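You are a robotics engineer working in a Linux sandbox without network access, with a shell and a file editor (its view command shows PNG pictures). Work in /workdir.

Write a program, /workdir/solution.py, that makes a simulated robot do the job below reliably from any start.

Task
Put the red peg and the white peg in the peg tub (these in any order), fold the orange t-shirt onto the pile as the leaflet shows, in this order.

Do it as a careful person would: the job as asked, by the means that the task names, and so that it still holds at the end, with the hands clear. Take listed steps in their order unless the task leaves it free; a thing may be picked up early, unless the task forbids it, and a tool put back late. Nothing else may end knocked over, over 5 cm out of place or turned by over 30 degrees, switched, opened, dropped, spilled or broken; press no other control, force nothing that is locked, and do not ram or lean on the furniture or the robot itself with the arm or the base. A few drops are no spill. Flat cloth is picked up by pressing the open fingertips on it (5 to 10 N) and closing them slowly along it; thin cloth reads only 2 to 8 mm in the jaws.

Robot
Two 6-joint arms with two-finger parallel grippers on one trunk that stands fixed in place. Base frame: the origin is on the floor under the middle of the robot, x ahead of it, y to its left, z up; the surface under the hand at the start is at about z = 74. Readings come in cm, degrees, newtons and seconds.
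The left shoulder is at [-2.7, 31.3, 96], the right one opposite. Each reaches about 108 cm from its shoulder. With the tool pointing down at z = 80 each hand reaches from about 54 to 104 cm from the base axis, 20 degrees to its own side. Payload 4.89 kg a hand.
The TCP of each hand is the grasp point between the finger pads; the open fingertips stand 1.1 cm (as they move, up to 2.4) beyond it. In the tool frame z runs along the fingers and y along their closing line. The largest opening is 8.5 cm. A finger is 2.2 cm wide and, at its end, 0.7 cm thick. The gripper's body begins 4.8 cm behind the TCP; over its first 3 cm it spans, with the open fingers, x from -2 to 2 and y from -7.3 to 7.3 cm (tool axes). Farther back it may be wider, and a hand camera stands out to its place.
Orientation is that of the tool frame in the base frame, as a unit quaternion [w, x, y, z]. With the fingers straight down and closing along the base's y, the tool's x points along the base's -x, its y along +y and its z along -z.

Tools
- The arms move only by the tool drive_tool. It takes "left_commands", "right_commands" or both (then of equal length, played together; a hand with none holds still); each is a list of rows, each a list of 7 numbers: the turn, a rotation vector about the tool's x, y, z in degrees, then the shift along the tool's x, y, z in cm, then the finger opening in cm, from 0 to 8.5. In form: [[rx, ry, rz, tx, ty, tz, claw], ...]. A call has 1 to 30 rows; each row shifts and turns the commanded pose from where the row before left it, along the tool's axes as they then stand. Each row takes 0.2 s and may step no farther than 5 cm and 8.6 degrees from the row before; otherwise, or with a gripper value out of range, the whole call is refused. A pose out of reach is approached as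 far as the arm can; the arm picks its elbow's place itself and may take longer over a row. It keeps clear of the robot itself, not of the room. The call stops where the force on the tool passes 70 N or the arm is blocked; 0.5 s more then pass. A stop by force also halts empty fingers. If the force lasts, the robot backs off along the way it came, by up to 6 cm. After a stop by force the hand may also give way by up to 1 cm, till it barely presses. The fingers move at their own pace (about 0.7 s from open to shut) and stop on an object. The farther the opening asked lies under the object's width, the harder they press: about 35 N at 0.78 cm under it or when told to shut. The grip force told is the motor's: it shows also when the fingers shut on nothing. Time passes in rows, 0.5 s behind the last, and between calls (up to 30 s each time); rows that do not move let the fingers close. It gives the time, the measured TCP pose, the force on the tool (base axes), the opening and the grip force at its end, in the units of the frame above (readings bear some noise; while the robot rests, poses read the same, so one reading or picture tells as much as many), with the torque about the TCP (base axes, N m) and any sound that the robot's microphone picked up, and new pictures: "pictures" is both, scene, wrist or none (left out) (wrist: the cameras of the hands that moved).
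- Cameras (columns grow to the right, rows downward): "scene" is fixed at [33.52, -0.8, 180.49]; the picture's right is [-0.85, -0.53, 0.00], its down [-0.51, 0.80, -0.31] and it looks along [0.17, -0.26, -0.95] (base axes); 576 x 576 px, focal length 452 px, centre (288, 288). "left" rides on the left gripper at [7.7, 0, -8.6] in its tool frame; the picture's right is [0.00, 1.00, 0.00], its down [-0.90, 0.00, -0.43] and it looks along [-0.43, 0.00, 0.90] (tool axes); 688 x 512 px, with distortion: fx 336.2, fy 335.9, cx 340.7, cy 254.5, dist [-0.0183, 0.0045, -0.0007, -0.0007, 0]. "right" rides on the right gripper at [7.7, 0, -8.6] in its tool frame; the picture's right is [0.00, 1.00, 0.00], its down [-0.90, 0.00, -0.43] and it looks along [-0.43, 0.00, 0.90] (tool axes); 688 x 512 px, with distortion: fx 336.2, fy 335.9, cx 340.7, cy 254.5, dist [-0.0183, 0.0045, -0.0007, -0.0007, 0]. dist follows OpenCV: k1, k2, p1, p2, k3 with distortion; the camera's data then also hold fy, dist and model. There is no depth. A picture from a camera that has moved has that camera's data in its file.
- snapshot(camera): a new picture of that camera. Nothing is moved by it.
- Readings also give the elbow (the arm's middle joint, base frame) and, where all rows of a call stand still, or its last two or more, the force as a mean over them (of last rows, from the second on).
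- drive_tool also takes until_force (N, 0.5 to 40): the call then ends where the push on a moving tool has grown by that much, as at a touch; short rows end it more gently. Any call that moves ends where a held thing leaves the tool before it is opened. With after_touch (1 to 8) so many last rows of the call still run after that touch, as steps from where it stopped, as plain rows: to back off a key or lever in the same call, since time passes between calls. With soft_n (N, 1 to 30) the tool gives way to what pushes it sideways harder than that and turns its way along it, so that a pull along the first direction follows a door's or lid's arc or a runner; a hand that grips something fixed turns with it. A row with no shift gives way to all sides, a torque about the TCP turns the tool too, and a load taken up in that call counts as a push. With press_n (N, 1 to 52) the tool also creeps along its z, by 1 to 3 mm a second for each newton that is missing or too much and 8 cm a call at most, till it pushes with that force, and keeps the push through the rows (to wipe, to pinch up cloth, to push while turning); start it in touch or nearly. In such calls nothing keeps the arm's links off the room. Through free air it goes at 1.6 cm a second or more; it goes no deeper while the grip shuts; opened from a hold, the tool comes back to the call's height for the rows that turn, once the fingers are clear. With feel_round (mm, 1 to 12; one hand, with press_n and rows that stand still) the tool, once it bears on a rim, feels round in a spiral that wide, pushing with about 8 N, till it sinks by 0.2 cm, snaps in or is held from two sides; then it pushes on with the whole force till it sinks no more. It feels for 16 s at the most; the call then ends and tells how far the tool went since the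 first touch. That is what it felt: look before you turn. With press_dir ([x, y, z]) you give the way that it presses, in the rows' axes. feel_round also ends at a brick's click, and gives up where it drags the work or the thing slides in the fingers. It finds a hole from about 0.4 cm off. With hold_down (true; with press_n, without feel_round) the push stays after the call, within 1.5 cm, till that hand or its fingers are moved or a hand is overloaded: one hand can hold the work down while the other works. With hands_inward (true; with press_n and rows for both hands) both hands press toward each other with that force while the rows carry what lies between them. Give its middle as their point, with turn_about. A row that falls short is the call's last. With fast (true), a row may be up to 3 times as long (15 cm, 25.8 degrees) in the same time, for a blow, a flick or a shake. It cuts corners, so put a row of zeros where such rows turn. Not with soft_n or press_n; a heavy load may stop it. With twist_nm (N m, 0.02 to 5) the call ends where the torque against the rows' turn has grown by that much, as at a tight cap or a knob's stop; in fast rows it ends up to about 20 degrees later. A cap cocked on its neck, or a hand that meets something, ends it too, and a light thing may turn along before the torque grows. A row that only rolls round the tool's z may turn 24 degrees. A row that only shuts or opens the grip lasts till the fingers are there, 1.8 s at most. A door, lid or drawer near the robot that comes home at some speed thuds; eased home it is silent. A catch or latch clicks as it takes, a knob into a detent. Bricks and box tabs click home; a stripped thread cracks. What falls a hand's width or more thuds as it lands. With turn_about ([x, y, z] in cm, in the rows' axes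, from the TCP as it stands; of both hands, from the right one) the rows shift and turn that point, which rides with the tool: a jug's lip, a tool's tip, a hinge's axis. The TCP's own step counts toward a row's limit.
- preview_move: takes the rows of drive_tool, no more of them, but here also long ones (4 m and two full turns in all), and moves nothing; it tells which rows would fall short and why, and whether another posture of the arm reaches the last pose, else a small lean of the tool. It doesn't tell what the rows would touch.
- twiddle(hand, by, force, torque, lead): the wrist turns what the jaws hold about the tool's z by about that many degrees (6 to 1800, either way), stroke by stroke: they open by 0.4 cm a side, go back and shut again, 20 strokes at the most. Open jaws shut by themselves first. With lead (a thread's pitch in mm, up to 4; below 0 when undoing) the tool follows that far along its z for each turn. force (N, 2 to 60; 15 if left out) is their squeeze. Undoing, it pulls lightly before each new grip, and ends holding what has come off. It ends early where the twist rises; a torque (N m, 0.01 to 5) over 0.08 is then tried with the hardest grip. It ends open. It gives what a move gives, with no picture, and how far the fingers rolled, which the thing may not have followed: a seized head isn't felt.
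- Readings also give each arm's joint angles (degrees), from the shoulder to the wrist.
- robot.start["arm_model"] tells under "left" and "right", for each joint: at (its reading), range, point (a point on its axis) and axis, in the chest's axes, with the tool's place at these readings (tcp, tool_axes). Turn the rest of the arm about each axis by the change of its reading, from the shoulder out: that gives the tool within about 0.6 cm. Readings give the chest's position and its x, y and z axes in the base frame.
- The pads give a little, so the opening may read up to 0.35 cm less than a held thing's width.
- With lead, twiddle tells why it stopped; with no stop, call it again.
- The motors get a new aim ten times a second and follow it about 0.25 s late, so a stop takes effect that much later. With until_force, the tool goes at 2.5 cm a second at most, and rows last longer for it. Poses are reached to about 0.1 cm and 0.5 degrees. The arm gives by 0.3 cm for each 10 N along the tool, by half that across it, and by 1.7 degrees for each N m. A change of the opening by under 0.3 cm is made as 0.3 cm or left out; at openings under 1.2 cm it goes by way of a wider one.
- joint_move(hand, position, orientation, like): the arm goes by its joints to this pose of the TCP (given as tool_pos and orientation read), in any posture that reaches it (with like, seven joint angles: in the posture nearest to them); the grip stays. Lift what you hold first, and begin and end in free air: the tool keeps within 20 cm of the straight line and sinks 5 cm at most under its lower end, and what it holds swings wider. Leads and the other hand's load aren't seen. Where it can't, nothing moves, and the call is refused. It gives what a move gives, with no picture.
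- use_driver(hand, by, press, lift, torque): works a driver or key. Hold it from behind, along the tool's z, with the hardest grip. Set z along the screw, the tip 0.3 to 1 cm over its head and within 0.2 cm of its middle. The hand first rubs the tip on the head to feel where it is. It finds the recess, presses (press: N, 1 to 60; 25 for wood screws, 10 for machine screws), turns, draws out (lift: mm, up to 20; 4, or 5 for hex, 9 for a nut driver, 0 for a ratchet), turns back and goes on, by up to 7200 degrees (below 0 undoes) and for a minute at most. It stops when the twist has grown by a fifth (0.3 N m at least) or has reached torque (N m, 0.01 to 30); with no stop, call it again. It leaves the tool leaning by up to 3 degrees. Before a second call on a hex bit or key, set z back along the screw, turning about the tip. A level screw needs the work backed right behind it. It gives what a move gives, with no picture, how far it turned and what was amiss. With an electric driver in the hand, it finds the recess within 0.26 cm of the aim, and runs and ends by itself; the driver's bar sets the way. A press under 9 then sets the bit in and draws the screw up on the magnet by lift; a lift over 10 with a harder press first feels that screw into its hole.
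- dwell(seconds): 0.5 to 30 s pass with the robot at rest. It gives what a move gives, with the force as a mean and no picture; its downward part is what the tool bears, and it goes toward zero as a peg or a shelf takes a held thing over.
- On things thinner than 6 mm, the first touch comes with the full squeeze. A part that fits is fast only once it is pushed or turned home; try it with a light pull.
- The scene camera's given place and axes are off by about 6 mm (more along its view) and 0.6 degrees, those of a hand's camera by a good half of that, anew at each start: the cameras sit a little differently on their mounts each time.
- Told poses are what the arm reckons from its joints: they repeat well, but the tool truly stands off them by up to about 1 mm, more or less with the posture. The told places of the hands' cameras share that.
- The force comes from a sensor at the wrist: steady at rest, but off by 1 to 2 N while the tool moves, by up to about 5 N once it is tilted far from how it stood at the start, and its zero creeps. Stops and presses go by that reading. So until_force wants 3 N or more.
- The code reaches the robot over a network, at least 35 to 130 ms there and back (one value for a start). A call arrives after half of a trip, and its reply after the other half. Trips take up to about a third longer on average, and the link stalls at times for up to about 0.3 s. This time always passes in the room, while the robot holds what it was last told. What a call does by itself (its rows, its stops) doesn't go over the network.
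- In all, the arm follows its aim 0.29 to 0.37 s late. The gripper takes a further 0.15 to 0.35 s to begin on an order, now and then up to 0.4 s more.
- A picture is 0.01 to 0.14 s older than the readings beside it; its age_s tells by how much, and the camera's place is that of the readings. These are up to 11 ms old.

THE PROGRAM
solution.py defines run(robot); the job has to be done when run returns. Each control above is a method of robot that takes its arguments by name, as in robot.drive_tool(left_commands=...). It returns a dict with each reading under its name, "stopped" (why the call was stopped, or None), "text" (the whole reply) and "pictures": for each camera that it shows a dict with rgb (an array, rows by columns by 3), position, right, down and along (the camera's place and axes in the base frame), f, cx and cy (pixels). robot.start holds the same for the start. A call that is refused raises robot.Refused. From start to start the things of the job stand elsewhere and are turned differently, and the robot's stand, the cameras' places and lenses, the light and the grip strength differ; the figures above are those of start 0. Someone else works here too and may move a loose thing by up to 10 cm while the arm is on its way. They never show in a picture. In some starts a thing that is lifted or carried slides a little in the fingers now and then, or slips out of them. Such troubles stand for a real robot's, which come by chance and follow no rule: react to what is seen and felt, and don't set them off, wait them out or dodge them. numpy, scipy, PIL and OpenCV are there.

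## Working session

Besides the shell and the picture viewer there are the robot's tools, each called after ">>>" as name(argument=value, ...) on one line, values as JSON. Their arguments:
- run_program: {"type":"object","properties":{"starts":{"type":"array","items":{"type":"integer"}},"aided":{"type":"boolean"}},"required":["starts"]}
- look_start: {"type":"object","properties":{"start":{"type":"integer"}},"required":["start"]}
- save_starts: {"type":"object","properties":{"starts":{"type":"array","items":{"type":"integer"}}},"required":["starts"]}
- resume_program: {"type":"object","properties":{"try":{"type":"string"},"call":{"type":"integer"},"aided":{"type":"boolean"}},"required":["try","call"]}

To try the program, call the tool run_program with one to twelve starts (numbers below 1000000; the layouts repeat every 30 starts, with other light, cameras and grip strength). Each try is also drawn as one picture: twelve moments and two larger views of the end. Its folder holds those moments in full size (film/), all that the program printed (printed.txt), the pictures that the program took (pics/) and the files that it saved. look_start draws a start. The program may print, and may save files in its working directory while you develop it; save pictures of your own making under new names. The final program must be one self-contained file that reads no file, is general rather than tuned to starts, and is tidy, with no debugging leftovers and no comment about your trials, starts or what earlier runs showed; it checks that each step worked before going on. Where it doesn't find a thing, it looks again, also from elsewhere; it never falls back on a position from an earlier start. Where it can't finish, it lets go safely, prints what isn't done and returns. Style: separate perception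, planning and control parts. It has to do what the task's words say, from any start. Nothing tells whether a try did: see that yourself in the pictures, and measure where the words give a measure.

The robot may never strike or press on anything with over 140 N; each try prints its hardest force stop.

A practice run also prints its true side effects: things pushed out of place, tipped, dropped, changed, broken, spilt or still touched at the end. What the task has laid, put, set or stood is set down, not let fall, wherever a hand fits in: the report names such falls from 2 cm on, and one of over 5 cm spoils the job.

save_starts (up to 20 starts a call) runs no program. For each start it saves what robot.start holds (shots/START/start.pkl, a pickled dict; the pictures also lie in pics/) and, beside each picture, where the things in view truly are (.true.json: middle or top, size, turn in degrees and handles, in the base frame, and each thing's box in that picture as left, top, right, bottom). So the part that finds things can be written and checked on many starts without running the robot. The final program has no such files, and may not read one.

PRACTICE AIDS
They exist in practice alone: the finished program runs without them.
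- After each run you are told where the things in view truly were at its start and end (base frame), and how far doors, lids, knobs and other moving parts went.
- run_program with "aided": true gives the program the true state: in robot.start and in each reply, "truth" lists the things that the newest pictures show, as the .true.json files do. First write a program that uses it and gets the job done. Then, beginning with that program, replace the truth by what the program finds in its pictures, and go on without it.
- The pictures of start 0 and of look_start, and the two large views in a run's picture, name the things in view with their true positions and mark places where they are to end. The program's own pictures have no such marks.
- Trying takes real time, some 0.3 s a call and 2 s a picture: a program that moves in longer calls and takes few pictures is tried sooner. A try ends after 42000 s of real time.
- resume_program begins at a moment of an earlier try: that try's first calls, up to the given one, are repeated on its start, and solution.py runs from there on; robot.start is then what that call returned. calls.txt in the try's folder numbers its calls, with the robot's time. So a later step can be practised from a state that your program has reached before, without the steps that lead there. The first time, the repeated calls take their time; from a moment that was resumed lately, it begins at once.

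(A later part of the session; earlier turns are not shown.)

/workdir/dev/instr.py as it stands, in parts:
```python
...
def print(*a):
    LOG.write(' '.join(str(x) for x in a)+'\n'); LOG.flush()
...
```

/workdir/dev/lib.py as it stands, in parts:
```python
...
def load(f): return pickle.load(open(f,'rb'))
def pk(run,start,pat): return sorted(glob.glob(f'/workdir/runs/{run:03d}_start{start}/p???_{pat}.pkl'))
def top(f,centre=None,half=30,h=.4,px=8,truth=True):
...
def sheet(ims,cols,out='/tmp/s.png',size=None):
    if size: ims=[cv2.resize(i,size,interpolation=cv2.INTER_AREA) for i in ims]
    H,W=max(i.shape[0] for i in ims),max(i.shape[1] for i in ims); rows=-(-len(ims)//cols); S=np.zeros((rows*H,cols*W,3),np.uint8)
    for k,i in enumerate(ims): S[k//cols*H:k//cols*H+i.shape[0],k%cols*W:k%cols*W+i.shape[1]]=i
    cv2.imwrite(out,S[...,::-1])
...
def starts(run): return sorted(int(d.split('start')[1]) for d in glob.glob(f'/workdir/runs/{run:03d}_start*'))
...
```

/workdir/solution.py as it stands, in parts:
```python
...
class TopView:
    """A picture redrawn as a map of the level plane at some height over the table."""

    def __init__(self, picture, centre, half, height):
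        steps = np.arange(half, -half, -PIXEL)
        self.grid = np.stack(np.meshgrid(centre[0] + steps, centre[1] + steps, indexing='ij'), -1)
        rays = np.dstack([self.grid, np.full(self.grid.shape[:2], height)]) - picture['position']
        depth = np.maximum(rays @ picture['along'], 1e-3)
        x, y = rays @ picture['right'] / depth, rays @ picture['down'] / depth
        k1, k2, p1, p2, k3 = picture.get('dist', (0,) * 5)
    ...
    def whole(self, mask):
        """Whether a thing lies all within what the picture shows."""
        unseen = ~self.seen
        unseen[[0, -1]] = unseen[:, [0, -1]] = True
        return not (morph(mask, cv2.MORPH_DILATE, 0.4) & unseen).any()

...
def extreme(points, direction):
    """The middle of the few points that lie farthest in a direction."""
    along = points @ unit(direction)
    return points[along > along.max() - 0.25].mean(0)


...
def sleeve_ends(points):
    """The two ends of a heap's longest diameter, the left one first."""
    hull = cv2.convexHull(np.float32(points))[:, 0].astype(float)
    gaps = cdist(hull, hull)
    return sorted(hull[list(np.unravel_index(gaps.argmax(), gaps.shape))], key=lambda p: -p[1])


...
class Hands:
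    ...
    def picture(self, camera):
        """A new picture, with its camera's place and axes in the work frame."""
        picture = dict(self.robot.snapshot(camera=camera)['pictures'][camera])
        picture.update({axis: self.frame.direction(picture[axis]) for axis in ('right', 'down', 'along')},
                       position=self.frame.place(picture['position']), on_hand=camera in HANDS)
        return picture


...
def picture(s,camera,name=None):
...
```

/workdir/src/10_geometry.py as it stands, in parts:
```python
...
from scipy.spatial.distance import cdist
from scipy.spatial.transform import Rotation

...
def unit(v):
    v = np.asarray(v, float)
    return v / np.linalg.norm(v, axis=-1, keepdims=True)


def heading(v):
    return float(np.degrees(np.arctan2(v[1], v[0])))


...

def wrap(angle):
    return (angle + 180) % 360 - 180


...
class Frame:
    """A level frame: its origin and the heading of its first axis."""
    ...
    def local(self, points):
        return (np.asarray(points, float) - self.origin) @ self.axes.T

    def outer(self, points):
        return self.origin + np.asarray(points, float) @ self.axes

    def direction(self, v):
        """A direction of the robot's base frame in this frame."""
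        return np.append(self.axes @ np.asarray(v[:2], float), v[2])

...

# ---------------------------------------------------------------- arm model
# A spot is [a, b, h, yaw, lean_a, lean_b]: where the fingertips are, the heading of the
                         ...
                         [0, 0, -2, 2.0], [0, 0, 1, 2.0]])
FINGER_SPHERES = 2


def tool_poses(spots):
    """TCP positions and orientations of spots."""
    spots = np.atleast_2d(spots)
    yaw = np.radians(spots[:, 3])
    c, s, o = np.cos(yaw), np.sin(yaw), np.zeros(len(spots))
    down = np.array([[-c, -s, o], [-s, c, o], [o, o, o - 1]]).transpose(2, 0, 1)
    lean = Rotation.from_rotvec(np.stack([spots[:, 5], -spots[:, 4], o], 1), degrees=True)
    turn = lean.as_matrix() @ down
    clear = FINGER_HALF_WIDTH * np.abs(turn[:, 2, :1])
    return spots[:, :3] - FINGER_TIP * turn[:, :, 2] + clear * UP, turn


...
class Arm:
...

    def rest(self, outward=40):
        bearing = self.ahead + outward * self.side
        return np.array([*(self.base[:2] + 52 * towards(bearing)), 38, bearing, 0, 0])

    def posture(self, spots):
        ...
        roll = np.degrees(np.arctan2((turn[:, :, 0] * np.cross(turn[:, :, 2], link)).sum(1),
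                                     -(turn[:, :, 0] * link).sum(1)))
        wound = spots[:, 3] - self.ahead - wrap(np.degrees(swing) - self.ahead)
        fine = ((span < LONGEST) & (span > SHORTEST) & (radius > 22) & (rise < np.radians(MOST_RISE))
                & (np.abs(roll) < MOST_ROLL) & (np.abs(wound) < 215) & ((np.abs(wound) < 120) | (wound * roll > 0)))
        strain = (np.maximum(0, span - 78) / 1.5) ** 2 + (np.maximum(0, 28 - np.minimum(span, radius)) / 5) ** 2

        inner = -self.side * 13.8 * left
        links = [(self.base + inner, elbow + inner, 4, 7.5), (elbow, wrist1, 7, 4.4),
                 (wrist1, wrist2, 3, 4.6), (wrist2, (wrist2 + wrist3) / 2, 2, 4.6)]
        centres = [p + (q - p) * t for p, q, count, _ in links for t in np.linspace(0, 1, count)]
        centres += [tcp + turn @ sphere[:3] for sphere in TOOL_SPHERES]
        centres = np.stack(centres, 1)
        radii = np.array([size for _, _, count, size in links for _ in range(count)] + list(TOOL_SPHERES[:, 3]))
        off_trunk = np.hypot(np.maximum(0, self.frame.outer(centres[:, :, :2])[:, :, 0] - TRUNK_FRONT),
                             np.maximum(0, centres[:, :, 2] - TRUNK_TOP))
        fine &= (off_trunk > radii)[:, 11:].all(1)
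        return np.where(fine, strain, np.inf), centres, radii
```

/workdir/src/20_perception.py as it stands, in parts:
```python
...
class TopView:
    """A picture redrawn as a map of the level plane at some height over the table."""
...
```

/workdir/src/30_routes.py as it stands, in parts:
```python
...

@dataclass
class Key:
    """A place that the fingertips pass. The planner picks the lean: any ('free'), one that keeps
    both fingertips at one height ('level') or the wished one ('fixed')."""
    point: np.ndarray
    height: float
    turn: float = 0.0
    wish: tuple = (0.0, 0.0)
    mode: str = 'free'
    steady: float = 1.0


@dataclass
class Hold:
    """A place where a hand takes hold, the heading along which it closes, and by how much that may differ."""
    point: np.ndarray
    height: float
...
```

View /tmp/s.png

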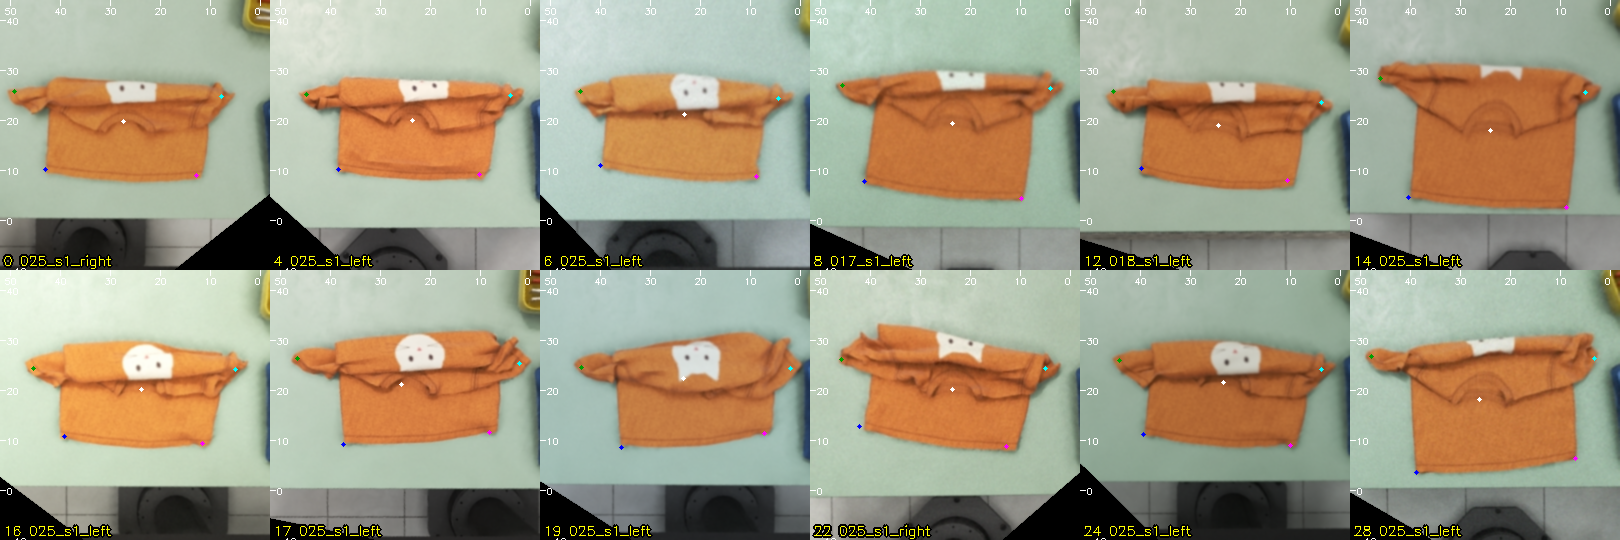

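```bash
cd /workdir; cat > /tmp/v.py <<'E'
import pickle,collections,re
o=pickle.load(open('/workdir/runs/006_start5/prev.pkl','rb'))
seen=set()
for P,t,k in o:
    key=re.sub(r'[-\d.]+','#',t)[:90]
    if key not in seen and len(seen)<9: seen.add(key); print(t[:420],'|',{a:str(b)[:80] for a,b in k.items()},'\n')
E
dev/py /tmp/v.py; grep -n "fell\|short" runs/009_start{0,19}/calls.txt | head; tail -4 runs/009_start0/calls.txt | cut -c1-600
```

```text
every row is in reach | {'stopped': 'None', 'every row is in reach': '', 'truth': "[{'name': 'red peg', 'centre': [63.1, -22.5, 79.0], 'size': [8.4, 2.1, 1.6], 'ya"} 

left hand would fall short: row 3 (row 3: the arm would meet the other arm; short by 4.8 cm and 0.0 degrees; another posture of the arm reaches the last pose)
right hand would fall short: row 3 (row 3: the arm would meet the other arm; short by 3.4 cm and 0.0 degrees; another posture of the arm reaches the last pose) | {'stopped': 'None', 'left hand would fall short': 'row 3 (row 3: the arm would meet the other arm; short by 4.8 cm and 0.0 degrees;', 'right hand would fall short': 'row 3 (row 3: the arm would meet the other arm; short by 3.4 cm and 0.0 degrees;', 'truth': "[{'name': 'red peg', 'centre': [63.1, -22.5, 79.0], 'size': [8.4, 2.1, 1.6], 'ya"} 

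right hand would fall short: row 3 (row 3: joint 6 at its end (1 is at the shoulder); short by 25.2 cm and 1.0 degrees; another posture of the arm reaches the last pose) | {'stopped': 'None', 'right hand would fall short': 'row 3 (row 3: joint 6 at its end (1 is at the shoulder); short by 25.2 cm and 1.', 'truth': "[{'name': 'red peg', 'centre': [63.1, -22.5, 79.0], 'size': [8.4, 2.1, 1.6], 'ya"} 

left hand would fall short: row 3 (row 3: joint 6 at its end (1 is at the shoulder); short by 25.9 cm and 1.0 degrees; another posture of the arm reaches the last pose) | {'stopped': 'None', 'left hand would fall short': 'row 3 (row 3: joint 6 at its end (1 is at the shoulder); short by 25.9 cm and 1.', 'truth': "[{'name': 'red peg', 'centre': [63.1, -22.5, 79.0], 'size': [8.4, 2.1, 1.6], 'ya"} 

right hand would fall short: row 2, 3 (row 2: joint 6 at its end (1 is at the shoulder); short by 0.2 cm and 18.0 degrees; another posture of the arm reaches the last pose) | {'stopped': 'None', 'right hand would fall short': 'row 2, 3 (row 2: joint 6 at its end (1 is at the shoulder); short by 0.2 cm and ', 'truth': "[{'name': 'red peg', 'centre': [63.1, -22.5, 79.0], 'size': [8.4, 2.1, 1.6], 'ya"} 

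left hand would fall short: row 2, 3 (row 2: the arm would meet the robot's body; short by 0.0 cm and 66.0 degrees; another posture of the arm reaches the last pose)
right hand would fall short: row 2, 3 (row 2: joint 6 at its end (1 is at the shoulder); short by 0.2 cm and 21.0 degrees; another posture of the arm reaches the last pose) | {'stopped': 'None', 'left hand would fall short': "row 2, 3 (row 2: the arm would meet the robot's body; short by 0.0 cm and 66.0 d", 'right hand would fall short': 'row 2, 3 (row 2: joint 6 at its end (1 is at the shoulder); short by 0.2 cm and ', 'truth': "[{'name': 'red peg', 'centre': [63.1, -22.5, 79.0], 'size': [8.4, 2.1, 1.6], 'ya"} 

left hand would fall short: row 2, 3 (row 2: joint 6 at its end (1 is at the shoulder); short by 0.2 cm and 10.0 degrees; another posture of the arm reaches the last pose)
right hand would fall short: row 2, 3 (row 2: joint 6 at its end (1 is at the shoulder); short by 0.1 cm and 4.0 degrees; another posture of the arm reaches the last pose) | {'stopped': 'None', 'left hand would fall short': 'row 2, 3 (row 2: joint 6 at its end (1 is at the shoulder); short by 0.2 cm and ', 'right hand would fall short': 'row 2, 3 (row 2: joint 6 at its end (1 is at the shoulder); short by 0.1 cm and ', 'truth': "[{'name': 'red peg', 'centre': [63.1, -22.5, 79.0], 'size': [8.4, 2.1, 1.6], 'ya"} 

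left hand would fall short: row 3 (row 3: the arm would meet the robot's body; short by 24.0 cm and 0.0 degrees; another posture of the arm reaches the last pose) | {'stopped': 'None', 'left hand would fall short': "row 3 (row 3: the arm would meet the robot's body; short by 24.0 cm and 0.0 degr", 'truth': "[{'name': 'red peg', 'centre': [63.1, -22.5, 79.0], 'size': [8.4, 2.1, 1.6], 'ya"} 

90 162.5 s drive_tool
91 162.6 s snapshot
92 170.5 s drive_tool
93 170.6 s snapshot
```

```bash
cd /workdir; cat > /tmp/v.py <<'E'
from lib import *
import lib
ims=[]
for s in (6,14,19,24):
    for f,n in zip(pk(9,s,'peghover*'),('red peg','white peg')):
        p=load(f); T=p['truth'][n]; lib.PIXEL=.04
        v=TopView(dict(p,on_hand=False),T['centre'][:2],6,5.4); lib.PIXEL=.2
        M=cv2.getRotationMatrix2D((150,150),-T['yaw'],1); im=np.uint8(cv2.warpAffine(v.rgb,M,(300,300)).clip(0,1)*255).copy()
        for k in range(-5,6): cv2.line(im,(0,150+25*k),(6,150+25*k),(255,255,0)); cv2.line(im,(150+25*k,0),(150+25*k,6),(255,255,0))
        ims.append(im)
LL=pickle.load(open('/workdir/dev/layouts.pkl','rb'))
for s in (6,14,19,24):
    f=pk(9,s,'pegs*')[-1]; p=load(f); F=Frame(*p['frame']); T=LL[s]['T']; c=F.local(T['pile']['centre'][:2]); lib.PIXEL=.1
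    v=TopView(p,c,15,4.0); lib.PIXEL=.2; im=np.uint8(v.rgb.clip(0,1)*255).copy()
    for n,col in (('pile',(255,0,0)),('pile0',(255,255,0))):
        G=Frame(F.local(T[n]['centre'][:2]),T[n]['yaw']+90-F.angle); q=G.outer(np.array([[1,1],[1,-1],[-1,-1],[-1,1]])*[11.45,9.45])
        cv2.polylines(im,[np.int32((150-(q-c)*10)[:,::-1])],True,col)
    ims.append(im)
sheet(ims,4)
E
dev/py /tmp/v.py
```

```text
(no output)
```

View /tmp/s.png

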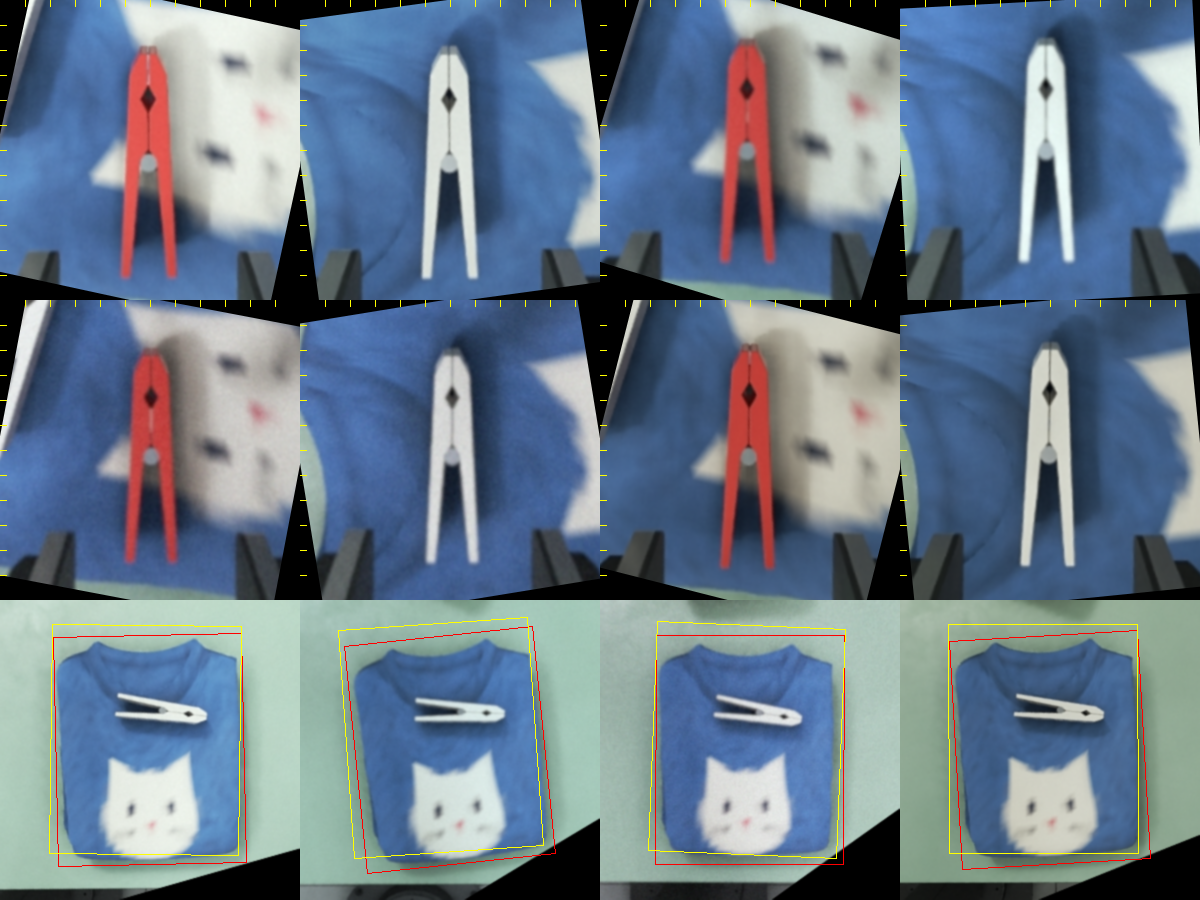

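```bash
cd /workdir; mkdir -p old; cp -r src old/src_009; cp solution.py old/solution_009.py
python3 - <<'E'
import re
s=open('src/10_geometry.py').read()
s=s.replace("""        links = [(self.base + inner, elbow + inner, 4, 7.5), (elbow, wrist1, 7, 4.4),
                 (wrist1, wrist2, 3, 4.6), (wrist2, (wrist2 + wrist3) / 2, 2, 4.6)]""",
"""        links = [(self.base + inner, self.base + 0 * inner, 2, 10.5), (self.base + inner, elbow + inner, 4, 7.5),
                 (elbow, wrist1, 7, 4.4), (wrist1, wrist2, 3, 4.6), (wrist2, (wrist2 + wrist3) / 2, 2, 4.6)]""")
s=s.replace("[:, 11:].all(1)","[:, UPPER_SPHERES:].all(1)").replace("FINGER_SPHERES = 2\n","UPPER_SPHERES, FINGER_SPHERES = 13, 2\n")
s=s.replace('''    def direction(self, v):''','''    def moved(self, shift):
        return Frame(self.origin + shift, self.angle)

    def direction(self, v):''')
s=s.replace('''# ---------------------------------------------------------------- arm model''','''@dataclass
class Box:
    """Something that stands on the table: its middle and heading, half its length and width, its height."""
    frame: Frame
    half: np.ndarray
    height: float

    @property
    def corners(self):
        return self.frame.outer(np.array([[1, 1], [1, -1], [-1, -1], [-1, 1]]) * self.half)

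    def distance(self, points):
        return np.linalg.norm(np.maximum(0, np.abs(self.frame.local(points)) - self.half), axis=-1)


# ---------------------------------------------------------------- arm model''')
s=s.replace('''def wrap(angle):
    return (angle + 180) % 360 - 180
''','''def wrap(angle, period=360):
    return (angle + period / 2) % period - period / 2
''')
s=s.replace("def rest(self, outward=40):","def rest(self, outward):")
open('src/10_geometry.py','w').write(s)
E
cat > src/20_perception.py <<'E'


# ---------------------------------------------------------------- perception: maps and masks

PIXEL = 0.2
FINGER_ROW = 298
# Ranges of hue, and the least saturation and brightness.
COLOURS = {'orange': (10, 36, 0.40, 0.12), 'yellow': (39, 66, 0.42, 0.2), 'blue': (204, 232, 0.33, 0.08),
           'red': (-22, 9, 0.42, 0.15)}


def disc(radius):
    size = 2 * int(round(radius / PIXEL)) + 1
    return cv2.getStructuringElement(cv2.MORPH_ELLIPSE, (size, size))


def morph(mask, how, radius):
    return cv2.morphologyEx(mask.astype(np.uint8), how, disc(radius)) > 0


def filled(mask):
    outlines = cv2.findContours(mask.astype(np.uint8), cv2.RETR_EXTERNAL, cv2.CHAIN_APPROX_NONE)[0]
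    return cv2.drawContours(np.zeros(mask.shape, np.uint8), outlines, -1, 1, -1) > 0


def area(mask):
    return np.count_nonzero(mask) * PIXEL ** 2


def hull(points):
    return cv2.convexHull(np.float32(points))[:, 0].astype(float)


class TopView:
    """A picture redrawn as a map of the level plane at some height over the table."""

    def __init__(self, picture, centre, half, height):
        steps = np.arange(half, -half, -PIXEL)
        self.grid = np.stack(np.meshgrid(centre[0] + steps, centre[1] + steps, indexing='ij'), -1)
        rays = np.dstack([self.grid, np.full(self.grid.shape[:2], height)]) - picture['position']
        depth = np.maximum(rays @ picture['along'], 1e-3)
        x, y = rays @ picture['right'] / depth, rays @ picture['down'] / depth
        k1, k2, p1, p2, k3 = picture.get('dist', (0,) * 5)
        r2 = np.minimum(x * x + y * y, 4)
        gain = 1 + r2 * (k1 + r2 * (k2 + r2 * k3))
        column = picture['cx'] + picture['f'] * (x * gain + 2 * p1 * x * y + p2 * (r2 + 2 * x * x))
        row = picture['cy'] + picture.get('fy', picture['f']) * (y * gain + p1 * (r2 + 2 * y * y) + 2 * p2 * x * y)
        rows, columns = picture['rgb'].shape[:2]
        self.seen = ((r2 < 4) & (column >= 0) & (column <= columns - 1) & (row >= 0)
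                     & (row <= (FINGER_ROW if picture['on_hand'] else rows - 1)))
        rgb = cv2.remap(picture['rgb'], np.float32(column), np.float32(row), cv2.INTER_LINEAR,
                        borderMode=cv2.BORDER_REPLICATE)
        self.rgb = cv2.GaussianBlur(np.float32(rgb) / 255, (0, 0), 0.7)
        self.hue, self.saturation, self.brightness = cv2.split(cv2.cvtColor(self.rgb, cv2.COLOR_RGB2HSV))

    def colour(self, name):
        low, high, saturation, brightness = COLOURS[name]
        return (self.seen & ((self.hue - low) % 360 < high - low)
                & (self.saturation > saturation) & (self.brightness > brightness))

    def white_marks(self):
        """From 0 to 1: how much paler each point is than what lies round it."""
        pale = np.uint8(255 * self.rgb.min(-1))
        ground = cv2.medianBlur(pale, len(disc(3.2)))
        return np.clip((np.float32(pale) - ground) / (0.2 * np.percentile(pale[self.seen], 98) + 1), 0, 1)

    def patch(self, colour, least):
        """The mask of the largest patch of a colour with its holes filled; None if it is under least square cm."""
        mask = filled(morph(morph(self.colour(colour), cv2.MORPH_CLOSE, 0.4), cv2.MORPH_OPEN, 0.4))
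        count, labels, stats, _ = cv2.connectedComponentsWithStats(mask.astype(np.uint8))
        if count > 1:
            mask = labels == 1 + stats[1:, cv2.CC_STAT_AREA].argmax()
        return mask if area(mask) >= least else None

    def whole(self, mask):
        """Whether a thing lies all within what the picture shows."""
        unseen = ~self.seen
        unseen[[0, -1]] = unseen[:, [0, -1]] = True
        return not (morph(mask, cv2.MORPH_DILATE, 0.4) & unseen).any()

    def match(self, evidence, outline, angles):
        """The frame in which an outline best holds the evidence and leaves it out round about, and how well."""
        size = int((np.linalg.norm(outline, axis=1).max() + 1.2) / PIXEL)
        seen = np.float32(self.seen)
        evidence = np.float32(evidence) * seen
        best = (None, -1.0)
        for angle in angles:
            corners = (size - Frame(0, angle).outer(outline) / PIXEL)[:, ::-1]
            inside = cv2.fillPoly(np.zeros((2 * size + 1,) * 2, np.uint8), [np.int32(corners * 16)], 1, shift=4)
            round_about = morph(inside, cv2.MORPH_DILATE, 1.0) & ~morph(inside, cv2.MORPH_DILATE, 0.2)
            means = []
            for zone in np.float32([inside, round_about]):
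                total, shown = (cv2.filter2D(image, -1, zone / zone.sum(), borderType=cv2.BORDER_CONSTANT)
                                for image in (evidence, seen))
                means.append(total / np.maximum(shown, 0.5))
            score = means[0] - means[1]
            if score.max() > best[1]:
                best = (Frame(self.grid.reshape(-1, 2)[score.argmax()], float(angle)), float(score.max()))
        return best


# ---------------------------------------------------------------- perception: the things

PILE_HEIGHT, TUB_HEIGHT, TUB_FLOOR, PEG_HEIGHT = 4.2, 5.0, 0.4, 1.6
PEG_OUTLINE = np.array([(4.2, 0.3), (3.2, 0.65), (0, 0.75), (-4.2, 1.0), (-4.2, 0.65), (-0.8, 0.2), (-0.8, -0.2),
                        (-4.2, -0.65), (-4.2, -1.0), (0, -0.75), (3.2, -0.65), (4.2, -0.3)])


def table_frame(picture, pile, angle, spread):
    """A frame on the table's near edge, in front of the pile: the sharpest straight step from floor to top."""
    view = TopView(picture, Frame(pile, angle).outer([0, 15]), 48, 0.0)
    red, green, blue = view.rgb[view.seen].T
    greenness, points = (green - (red + blue) / 2) / (red + green + blue + 0.05), view.grid[view.seen]
    local = Frame(pile, angle).local(points)
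    bare = (np.abs(local - [18, 25]) < [14, 12]).all(1)
    if not bare.any():
        return None
    likeness = 1 - np.clip(np.abs(greenness - np.median(greenness[bare])) / 0.045, 0, 1)
    best = (0.3, None)
    for trial in angle + np.arange(-spread, spread + 0.1, 0.5):
        a, b = Frame(pile, trial).local(points).T
        near = (np.abs(b - 16) < 34) & (a > -28) & (a < -8)
        rows = np.int32((a[near] + 28) / PIXEL)
        profile = np.bincount(rows, likeness[near], 100) / np.maximum(np.bincount(rows, None, 100), 60)
        steps = np.convolve(profile, np.repeat([1, -1], 6) / 6, 'valid')
        if steps.max() > best[0]:
            best = (steps.max(), Frame(Frame(pile, trial).outer([(steps.argmax() + 6) * PIXEL - 28, 10]), trial))
    return best[1]


def upright_box(points, angle, height):
    """The box round some points whose sides follow their outline, headed within 45 degrees of angle."""
    outline = hull(points)
    edges = np.roll(outline, -1, 0) - outline
    lengths, headings = np.linalg.norm(edges, axis=1), np.array([heading(edge) for edge in edges])
    angle += wrap(cv2.minAreaRect(np.float32(points))[2] - angle, 90)
    for _ in range(3):
        off = wrap(headings - angle, 90)
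        angle += np.average(off, weights=lengths * (np.abs(off) < 8) + 1e-6)
    low, high = np.percentile(Frame(0, angle).local(points), [0.1, 99.9], axis=0)
    return Box(Frame(Frame(0, angle).outer((low + high) / 2), angle), (high - low) / 2 + PIXEL / 2, height)


def find_box(picture, near, colour, least, height):
    view = TopView(picture, near, 28, height)
    mask = view.patch(colour, least)
    return upright_box(view.grid[mask], 0.0, height) if mask is not None and view.whole(mask) else None


def find_pile(picture, near):
    return find_box(picture, near, 'blue', 150, PILE_HEIGHT)


def find_tub(picture, near):
    """The tub's box, headed along its length."""
    tub = find_box(picture, near, 'yellow', 80, TUB_HEIGHT)
    if tub and tub.half[1] > tub.half[0]:
        return Box(Frame(tub.frame.origin, tub.frame.angle + 90), tub.half[::-1], tub.height)
    return tub


def tub_shift(picture, tub):
    """How far the tub stands from where it was, by a picture that shows a part of it."""
    view = TopView(picture, tub.frame.origin, 22, tub.height)
    mask = view.patch('yellow', 25)
    if mask is None:
        return None
    frame, score = view.match(mask, tub.frame.local(tub.corners), tub.frame.angle + np.arange(-45, 46, 5))
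    return frame.origin - tub.frame.origin if score > 0.6 else None


def find_peg(picture, colour, near, reach, floor):
    """The frame of a peg that lies on a level floor, within reach of a point."""
    view = TopView(picture, near, reach + 6, floor + 0.8 * PEG_HEIGHT)
    if not view.seen.any():
        return None
    evidence = view.colour('red') if colour == 'red' else view.white_marks() * ~view.colour('yellow')
    frame, score = view.match(evidence, PEG_OUTLINE, np.arange(0, 360, 8))
    if score < 0.3:
        return None
    frame, score = view.match(evidence, PEG_OUTLINE, frame.angle + np.arange(-6, 7, 2))
    return frame if score > 0.45 else None


def peg_in_tub(picture, colour, tub):
    view = TopView(picture, tub.frame.origin, 10, TUB_FLOOR + PEG_HEIGHT)
    white = view.seen & (view.saturation < 0.38) & (view.brightness > 0.25)
    inside = (np.abs(tub.frame.local(view.grid)) < tub.half - 0.8).all(-1)
    return area((view.colour('red') if colour == 'red' else white) & inside) > 3.5


# ---------------------------------------------------------------- perception: the shirt

def extreme(points, direction):
    """The middle of the few points that lie farthest in a direction."""
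    along = points @ unit(direction)
    return points[along > along.max() - 0.25].mean(0)


def extents(points, axis, stations):
    """The least and the greatest other coordinate of the points at each station along an axis."""
    rows = [points[np.abs(points[:, axis] - station) < 0.3, 1 - axis] for station in stations]
    return np.array([(row.min(), row.max()) if len(row) else (np.nan, np.nan) for row in rows]).T


def sleeve_ends(points):
    """The two ends of a heap's longest diameter, the left one first."""
    outline = hull(points)
    gaps = cdist(outline, outline)
    return sorted(outline[list(np.unravel_index(gaps.argmax(), gaps.shape))], key=lambda p: -p[1])


class Outline:
    """The shirt seen from above, in a frame that runs from the middle of its near end along its middle line.
    Its sides are taken to be straight for so far from that end."""

    def __init__(self, points, angle, straight):
        self.frame = Frame(points.mean(0), angle)
        for _ in range(4):
            local = self.frame.local(points)
            near = np.percentile(local[:, 0], 2) - 0.5
            stations = np.arange(near + 3, min(near + straight, local[:, 0].max() - 4), 0.5)
            right, left = extents(local, 0, stations)
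            slope, offset = theilslopes((left + right) / 2, stations, nan_policy='omit', method='joint')[:2]
            self.frame = Frame(self.frame.outer([near, offset + slope * near]),
                               self.frame.angle + np.degrees(np.arctan(slope)))
        self.width = float(np.nanmedian(left - right))
        across = np.linspace(-0.4, 0.4, 17) * self.width
        self.frame.origin = self.frame.outer([np.nanmedian(extents(self.frame.local(points), 1, across)[0]), 0])
        self.points = self.frame.local(points)
        self.length = float(self.points[:, 0].max())
E
sed -i 's/^from scipy.spatial.transform import Rotation/from scipy.spatial.transform import Rotation\nfrom scipy.stats import theilslopes/' src/10_geometry.py
python3 - <<'E'
s=open('/workdir/src/30_routes.py').read()
i=s.index('@dataclass\nclass Box'); j=s.index('@dataclass\nclass Plan')
open('/workdir/src/30_routes.py','w').write(s[:i]+s[j:])
E
cat > /tmp/v.py <<'E'
from lib import *
import time
LL=pickle.load(open('/workdir/dev/layouts.pkl','rb'))
r=lambda x:np.round(x,1).tolist()
for s in starts(9):
    T=LL[s]['T']; out=[s]
    for f in pk(9,s,'survey*')+pk(9,s,'over*'):
        p=load(f); F=Frame(*p['frame']); c=F.local(T['pile']['centre'][:2]); t=time.time()
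        G=table_frame(p,c+[1,1],7.,25); out+=['edge',G and (r(G.origin[0]),G.angle)]
    for f in pk(9,s,'over*')+pk(9,s,'pegs*')[:1]:
        p=load(f); B=find_pile(p,c); out+=['pile',B and (r(B.frame.origin-c),r(B.frame.angle-(T['pile']['yaw']+90-F.angle)),r(B.half*2))]
    print(*out); out=[]
    for f in pk(9,s,'tub_*')[:1]+pk(9,s,'tubend*'):
        p=load(f); t=p['truth']['peg tub top']; B=find_tub(p,t['top'][:2]+3); out+=['tub',B and (r(B.frame.origin-t['top'][:2]),r(wrap(B.frame.angle-t['yaw'],180)),r(B.half*2)),[int(peg_in_tub(p,c_,B)) for c_ in ('red','white')]]
    for f in pk(9,s,'tubhover*'):
        d=tub_shift(load(f),B); out+=[d is not None and r(d)]
    print('   ',*out); out=[]
    for f in pk(9,s,'pegs*')+pk(9,s,'peghover*')+pk(9,s,'peggrip*'):
        p=load(f)
        for n in ('red','white'):
            t=p['truth'][n+' peg']; t0=time.time(); G=find_peg(p,n,c,16,4.2)
            out+=[n[0],G and (r(G.origin-t['centre'][:2]),round(wrap(G.angle-t['yaw'])))]
    print('   ',*out,round(time.time()-t0,1))
E
dev/py /tmp/v.py
```

```text
0 edge (-0.4, np.float64(0.0)) edge (-7.2, np.float64(-0.5)) pile ([-0.4, 0.5], 0.3, [21.4, 18.0]) pile ([-0.4, 0.3], 0.3, [21.0, 17.7])
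    tub ([-0.3, 0.1], -0.2, [14.4, 11.4]) [0, 0] tub ([-0.3, 0.1], -0.1, [14.4, 11.3]) [1, 1] [0.4, -0.2] [0.6, -0.2]
    r ([-0.3, 0.2], 2) w ([-0.2, 0.0], 0) r None w ([-0.2, 0.0], 0) r ([0.3, -0.4], 2) w ([-12.6, 0.0], -166) r None w ([0.2, 0.0], 0) r ([-0.0, 0.3], -2) w ([-12.4, 2.6], -34) r None w ([0.2, 0.6], 0) 0.3
4 edge (-0.5, np.float64(0.0)) edge (-7.7, np.float64(23.5)) pile ([0.1, 0.0], -0.4, [21.5, 18.0]) pile ([0.2, -0.0], -0.4, [20.9, 17.6])
    tub ([0.3, -0.1], -0.3, [14.0, 11.1]) [0, 0] tub ([0.3, -0.1], 0.7, [14.1, 11.1]) [1, 1] [0.0, 0.4] [0.0, 0.4]
    r ([0.3, 0.0], -1) w ([0.5, -0.2], 1) r None w ([0.5, -0.1], 1) r ([0.1, 0.4], -1) w ([0.1, -0.0], -1) r ([-3.5, -0.3], 0) w ([0.3, 0.1], 1) r ([0.3, -0.8], 3) w ([0.1, -0.1], -1) r None w ([6.6, -2.1], 1) 0.3
6 edge None edge (-6.1, np.float64(24.0)) pile ([-0.2, 0.1], 0.2, [21.6, 18.1]) pile ([0.0, 0.0], 1.0, [21.4, 18.0])
    tub ([0.2, 0.0], 0.4, [14.5, 11.4]) [0, 0] tub ([0.1, 0.1], 0.7, [14.5, 11.5]) [1, 1] [-0.2, 0.6] [0.0, 0.4]
    r ([0.0, 0.3], 0) w ([0.3, -0.1], 0) r None w ([0.3, -0.1], 0) r ([0.0, 0.3], -2) w ([0.3, 0.1], 0) r None w ([0.1, 0.1], 0) r ([0.2, -0.9], 6) w ([0.5, 0.1], 0) r None w ([-6.6, -0.1], 42) 0.3
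8 edge (-0.5, np.float64(0.0)) edge (-7.4, np.float64(28.5)) pile ([-0.7, 0.1], -0.0, [21.1, 17.6]) pile ([-0.2, 0.1], 0.5, [20.6, 17.4])
    tub ([-0.2, -0.1], 0.3, [14.1, 11.3]) [0, 0]
    r ([0.1, -0.4], 3) w ([-0.1, -0.3], 1) r ([-0.1, -0.0], 3) w ([-0.1, -0.3], -1) 0.3
12 edge (-0.6, np.float64(0.0)) edge (-8.2, np.float64(31.5)) pile ([-0.2, -0.2], -0.6, [21.2, 17.8]) pile ([0.1, -0.0], -0.1, [21.0, 17.7])
    tub ([0.3, -0.2], -0.0, [14.4, 11.5]) [0, 0]
    r ([0.3, -0.4], 2) w ([0.4, -0.2], 0) r ([0.3, 0.2], 2) w ([0.4, -0.0], 0) r ([0.4, -0.3], 0) w ([0.6, 0.2], 0) 0.4
14 edge (-0.3, np.float64(0.0)) edge (-6.2, np.float64(32.0)) pile ([-0.6, -0.4], 0.2, [21.4, 17.9]) pile ([-0.1, -0.1], 0.3, [21.1, 17.7])
    tub ([-0.1, -0.2], -0.1, [14.2, 11.3]) [0, 0] tub ([-0.1, -0.2], 0.1, [14.2, 11.2]) [1, 0] [0.4, 0.2] [0.4, 0.2]
    r ([0.1, -0.5], 1) w ([0.2, -0.3], 1) r None w ([0.2, -0.3], 1) r ([0.1, 0.1], 1) w ([0.2, -0.3], -1) r None w ([0.2, -0.3], -1) r ([0.3, -0.7], 1) w ([0.4, -0.1], -1) r None w ([3.6, -5.9], 42) 0.3
16 edge None edge (-6.9, np.float64(32.0)) pile ([-1.1, -0.3], -0.5, [21.1, 17.6]) pile ([-0.5, -0.1], -0.5, [20.8, 17.6])
    tub ([-0.3, -0.1], 1.3, [14.4, 11.4]) [0, 0] tub ([-0.3, -0.1], 0.7, [14.3, 11.4]) [1, 1] [0.2, 0.2] [0.4, 0.0]
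    r ([-0.3, -0.2], 0) w ([-0.3, -0.3], 0) r None w ([-0.3, -0.3], 0) r ([-0.1, -0.0], 0) w ([0.1, -0.3], 0) r None w ([-0.1, -0.5], 0) r ([0.1, -1.0], 8) w ([0.1, -0.7], 0) r None w ([-6.5, 0.1], 34) 0.3
17 edge None edge (-0.3, np.float64(0.0)) pile ([0.2, 0.2], -0.1, [21.5, 18.6]) pile ([0.1, 0.1], -0.1, [20.8, 17.4])
    tub ([0.1, -0.1], -0.2, [14.0, 11.1]) [0, 0] tub ([0.2, -0.1], -0.1, [14.0, 11.0]) [1, 1] [0.0, 0.2] [-0.2, 0.2]
    r ([0.2, -0.1], -2) w ([0.0, -0.1], -2) r None w ([0.2, -0.1], 0) r ([-0.0, 0.1], -2) w ([-0.2, -0.3], -2) r None w ([0.0, -0.3], -2) r ([-0.0, -0.7], 4) w ([-0.2, -0.1], -2) r None w ([-10.7, -0.1], 13) 0.3
19 edge None edge None pile ([-0.1, 0.4], 0.3, [21.2, 17.8]) pile ([0.0, 0.4], 0.7, [20.7, 17.4])
    tub ([0.2, 0.2], -1.2, [13.7, 10.9]) [0, 0] tub ([0.2, 0.2], -0.8, [13.8, 10.9]) [1, 1] [0.0, 0.2] [-0.4, 0.2]
    r ([0.2, 0.6], -1) w ([0.1, 0.3], 1) r None w ([0.1, 0.3], 1) r ([-0.2, 0.6], -1) w ([-0.3, 0.3], -1) r ([-4.8, -1.8], 18) w ([-0.1, 0.1], 1) r ([-0.2, -0.6], 6) w ([-0.3, 0.3], -1) r None w ([6.0, -1.9], 10) 0.3
22 edge None edge (-7.0, np.float64(13.0)) pile ([-1.0, -0.1], -0.6, [21.4, 18.0]) pile ([-0.7, -0.3], -0.2, [21.0, 17.8])
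    tub ([-0.5, -0.4], -0.6, [14.3, 11.3]) [0, 0] tub ([-0.5, -0.4], -0.6, [14.4, 11.4]) [1, 1] [0.0, 0.6] [1.0, 0.2]
    r ([-0.6, -0.5], 0) w ([-0.5, -0.4], 0) r None w ([-0.3, -0.4], 0) r ([-0.4, -0.1], 0) w ([-11.5, -2.2], -142) r None w ([0.3, -0.6], 0) r ([-0.8, 0.9], -4) w ([-12.7, 3.0], 152) r None w ([0.2, -1.0], 0) 0.3
24 edge None edge (-4.7, np.float64(29.0)) pile ([0.2, 0.6], -0.9, [21.4, 18.0]) pile ([0.1, 0.2], -0.3, [21.0, 17.6])
    tub ([0.3, 0.0], -1.0, [14.2, 11.3]) [0, 0] tub ([0.2, 0.0], -0.7, [14.2, 11.3]) [1, 1] [-0.2, 0.4] [0.2, 0.2]
    r ([0.2, -0.1], 0) w ([0.2, -0.1], 0) r None w ([0.2, -0.1], -2) r ([0.0, 0.1], 0) w ([-0.0, 0.1], -2) r ([-3.3, -1.3], -5) w ([-0.0, -0.3], -2) r ([0.2, -0.7], 4) w ([0.2, -0.1], 0) r None w ([-6.4, -0.2], 41) 0.3
28 edge None edge (-5.8, np.float64(31.0)) pile ([-0.6, 0.3], -0.2, [21.4, 17.9]) pile ([0.0, 0.4], -0.1, [21.1, 17.8])
    tub ([0.2, 0.3], 0.4, [14.4, 11.4]) [0, 0] tub ([0.2, 0.3], 0.5, [14.5, 11.4]) [1, 1] [-0.6, 0.2] [-0.6, 0.2]
    r ([0.1, 0.1], -1) w ([0.4, 0.2], 1) r None w ([0.4, 0.2], 1) r ([-0.3, -0.1], -1) w ([-0.0, 0.2], -1) r None w ([-0.0, 0.4], -1) r ([0.0, -0.8], 4) w ([-0.0, 0.2], -1) r None w ([-7.0, -0.8], 50) 0.3
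```

```bash
cd /workdir; cat > /tmp/v.py <<'E'
from lib import *
LL=pickle.load(open('/workdir/dev/layouts.pkl','rb')); ims=[]
for s in (0,6,17,19,24):
    for f in pk(9,s,'survey*')+pk(9,s,'over*'):
        p=load(f); v=TopView(p,(10,5),40,0); r,g,b=v.rgb.transpose(2,0,1); gr=(g-(r+b)/2)/(r+g+b+.05)
        ims.append(np.hstack([np.uint8(v.rgb.clip(0,1)*255*v.seen[...,None])[::2,::2],np.uint8(np.clip(128+gr*1500,0,255))[::2,::2,None].repeat(3,2)]))
sheet(ims,4)
E
dev/py /tmp/v.py
```

```text
(no output)
```

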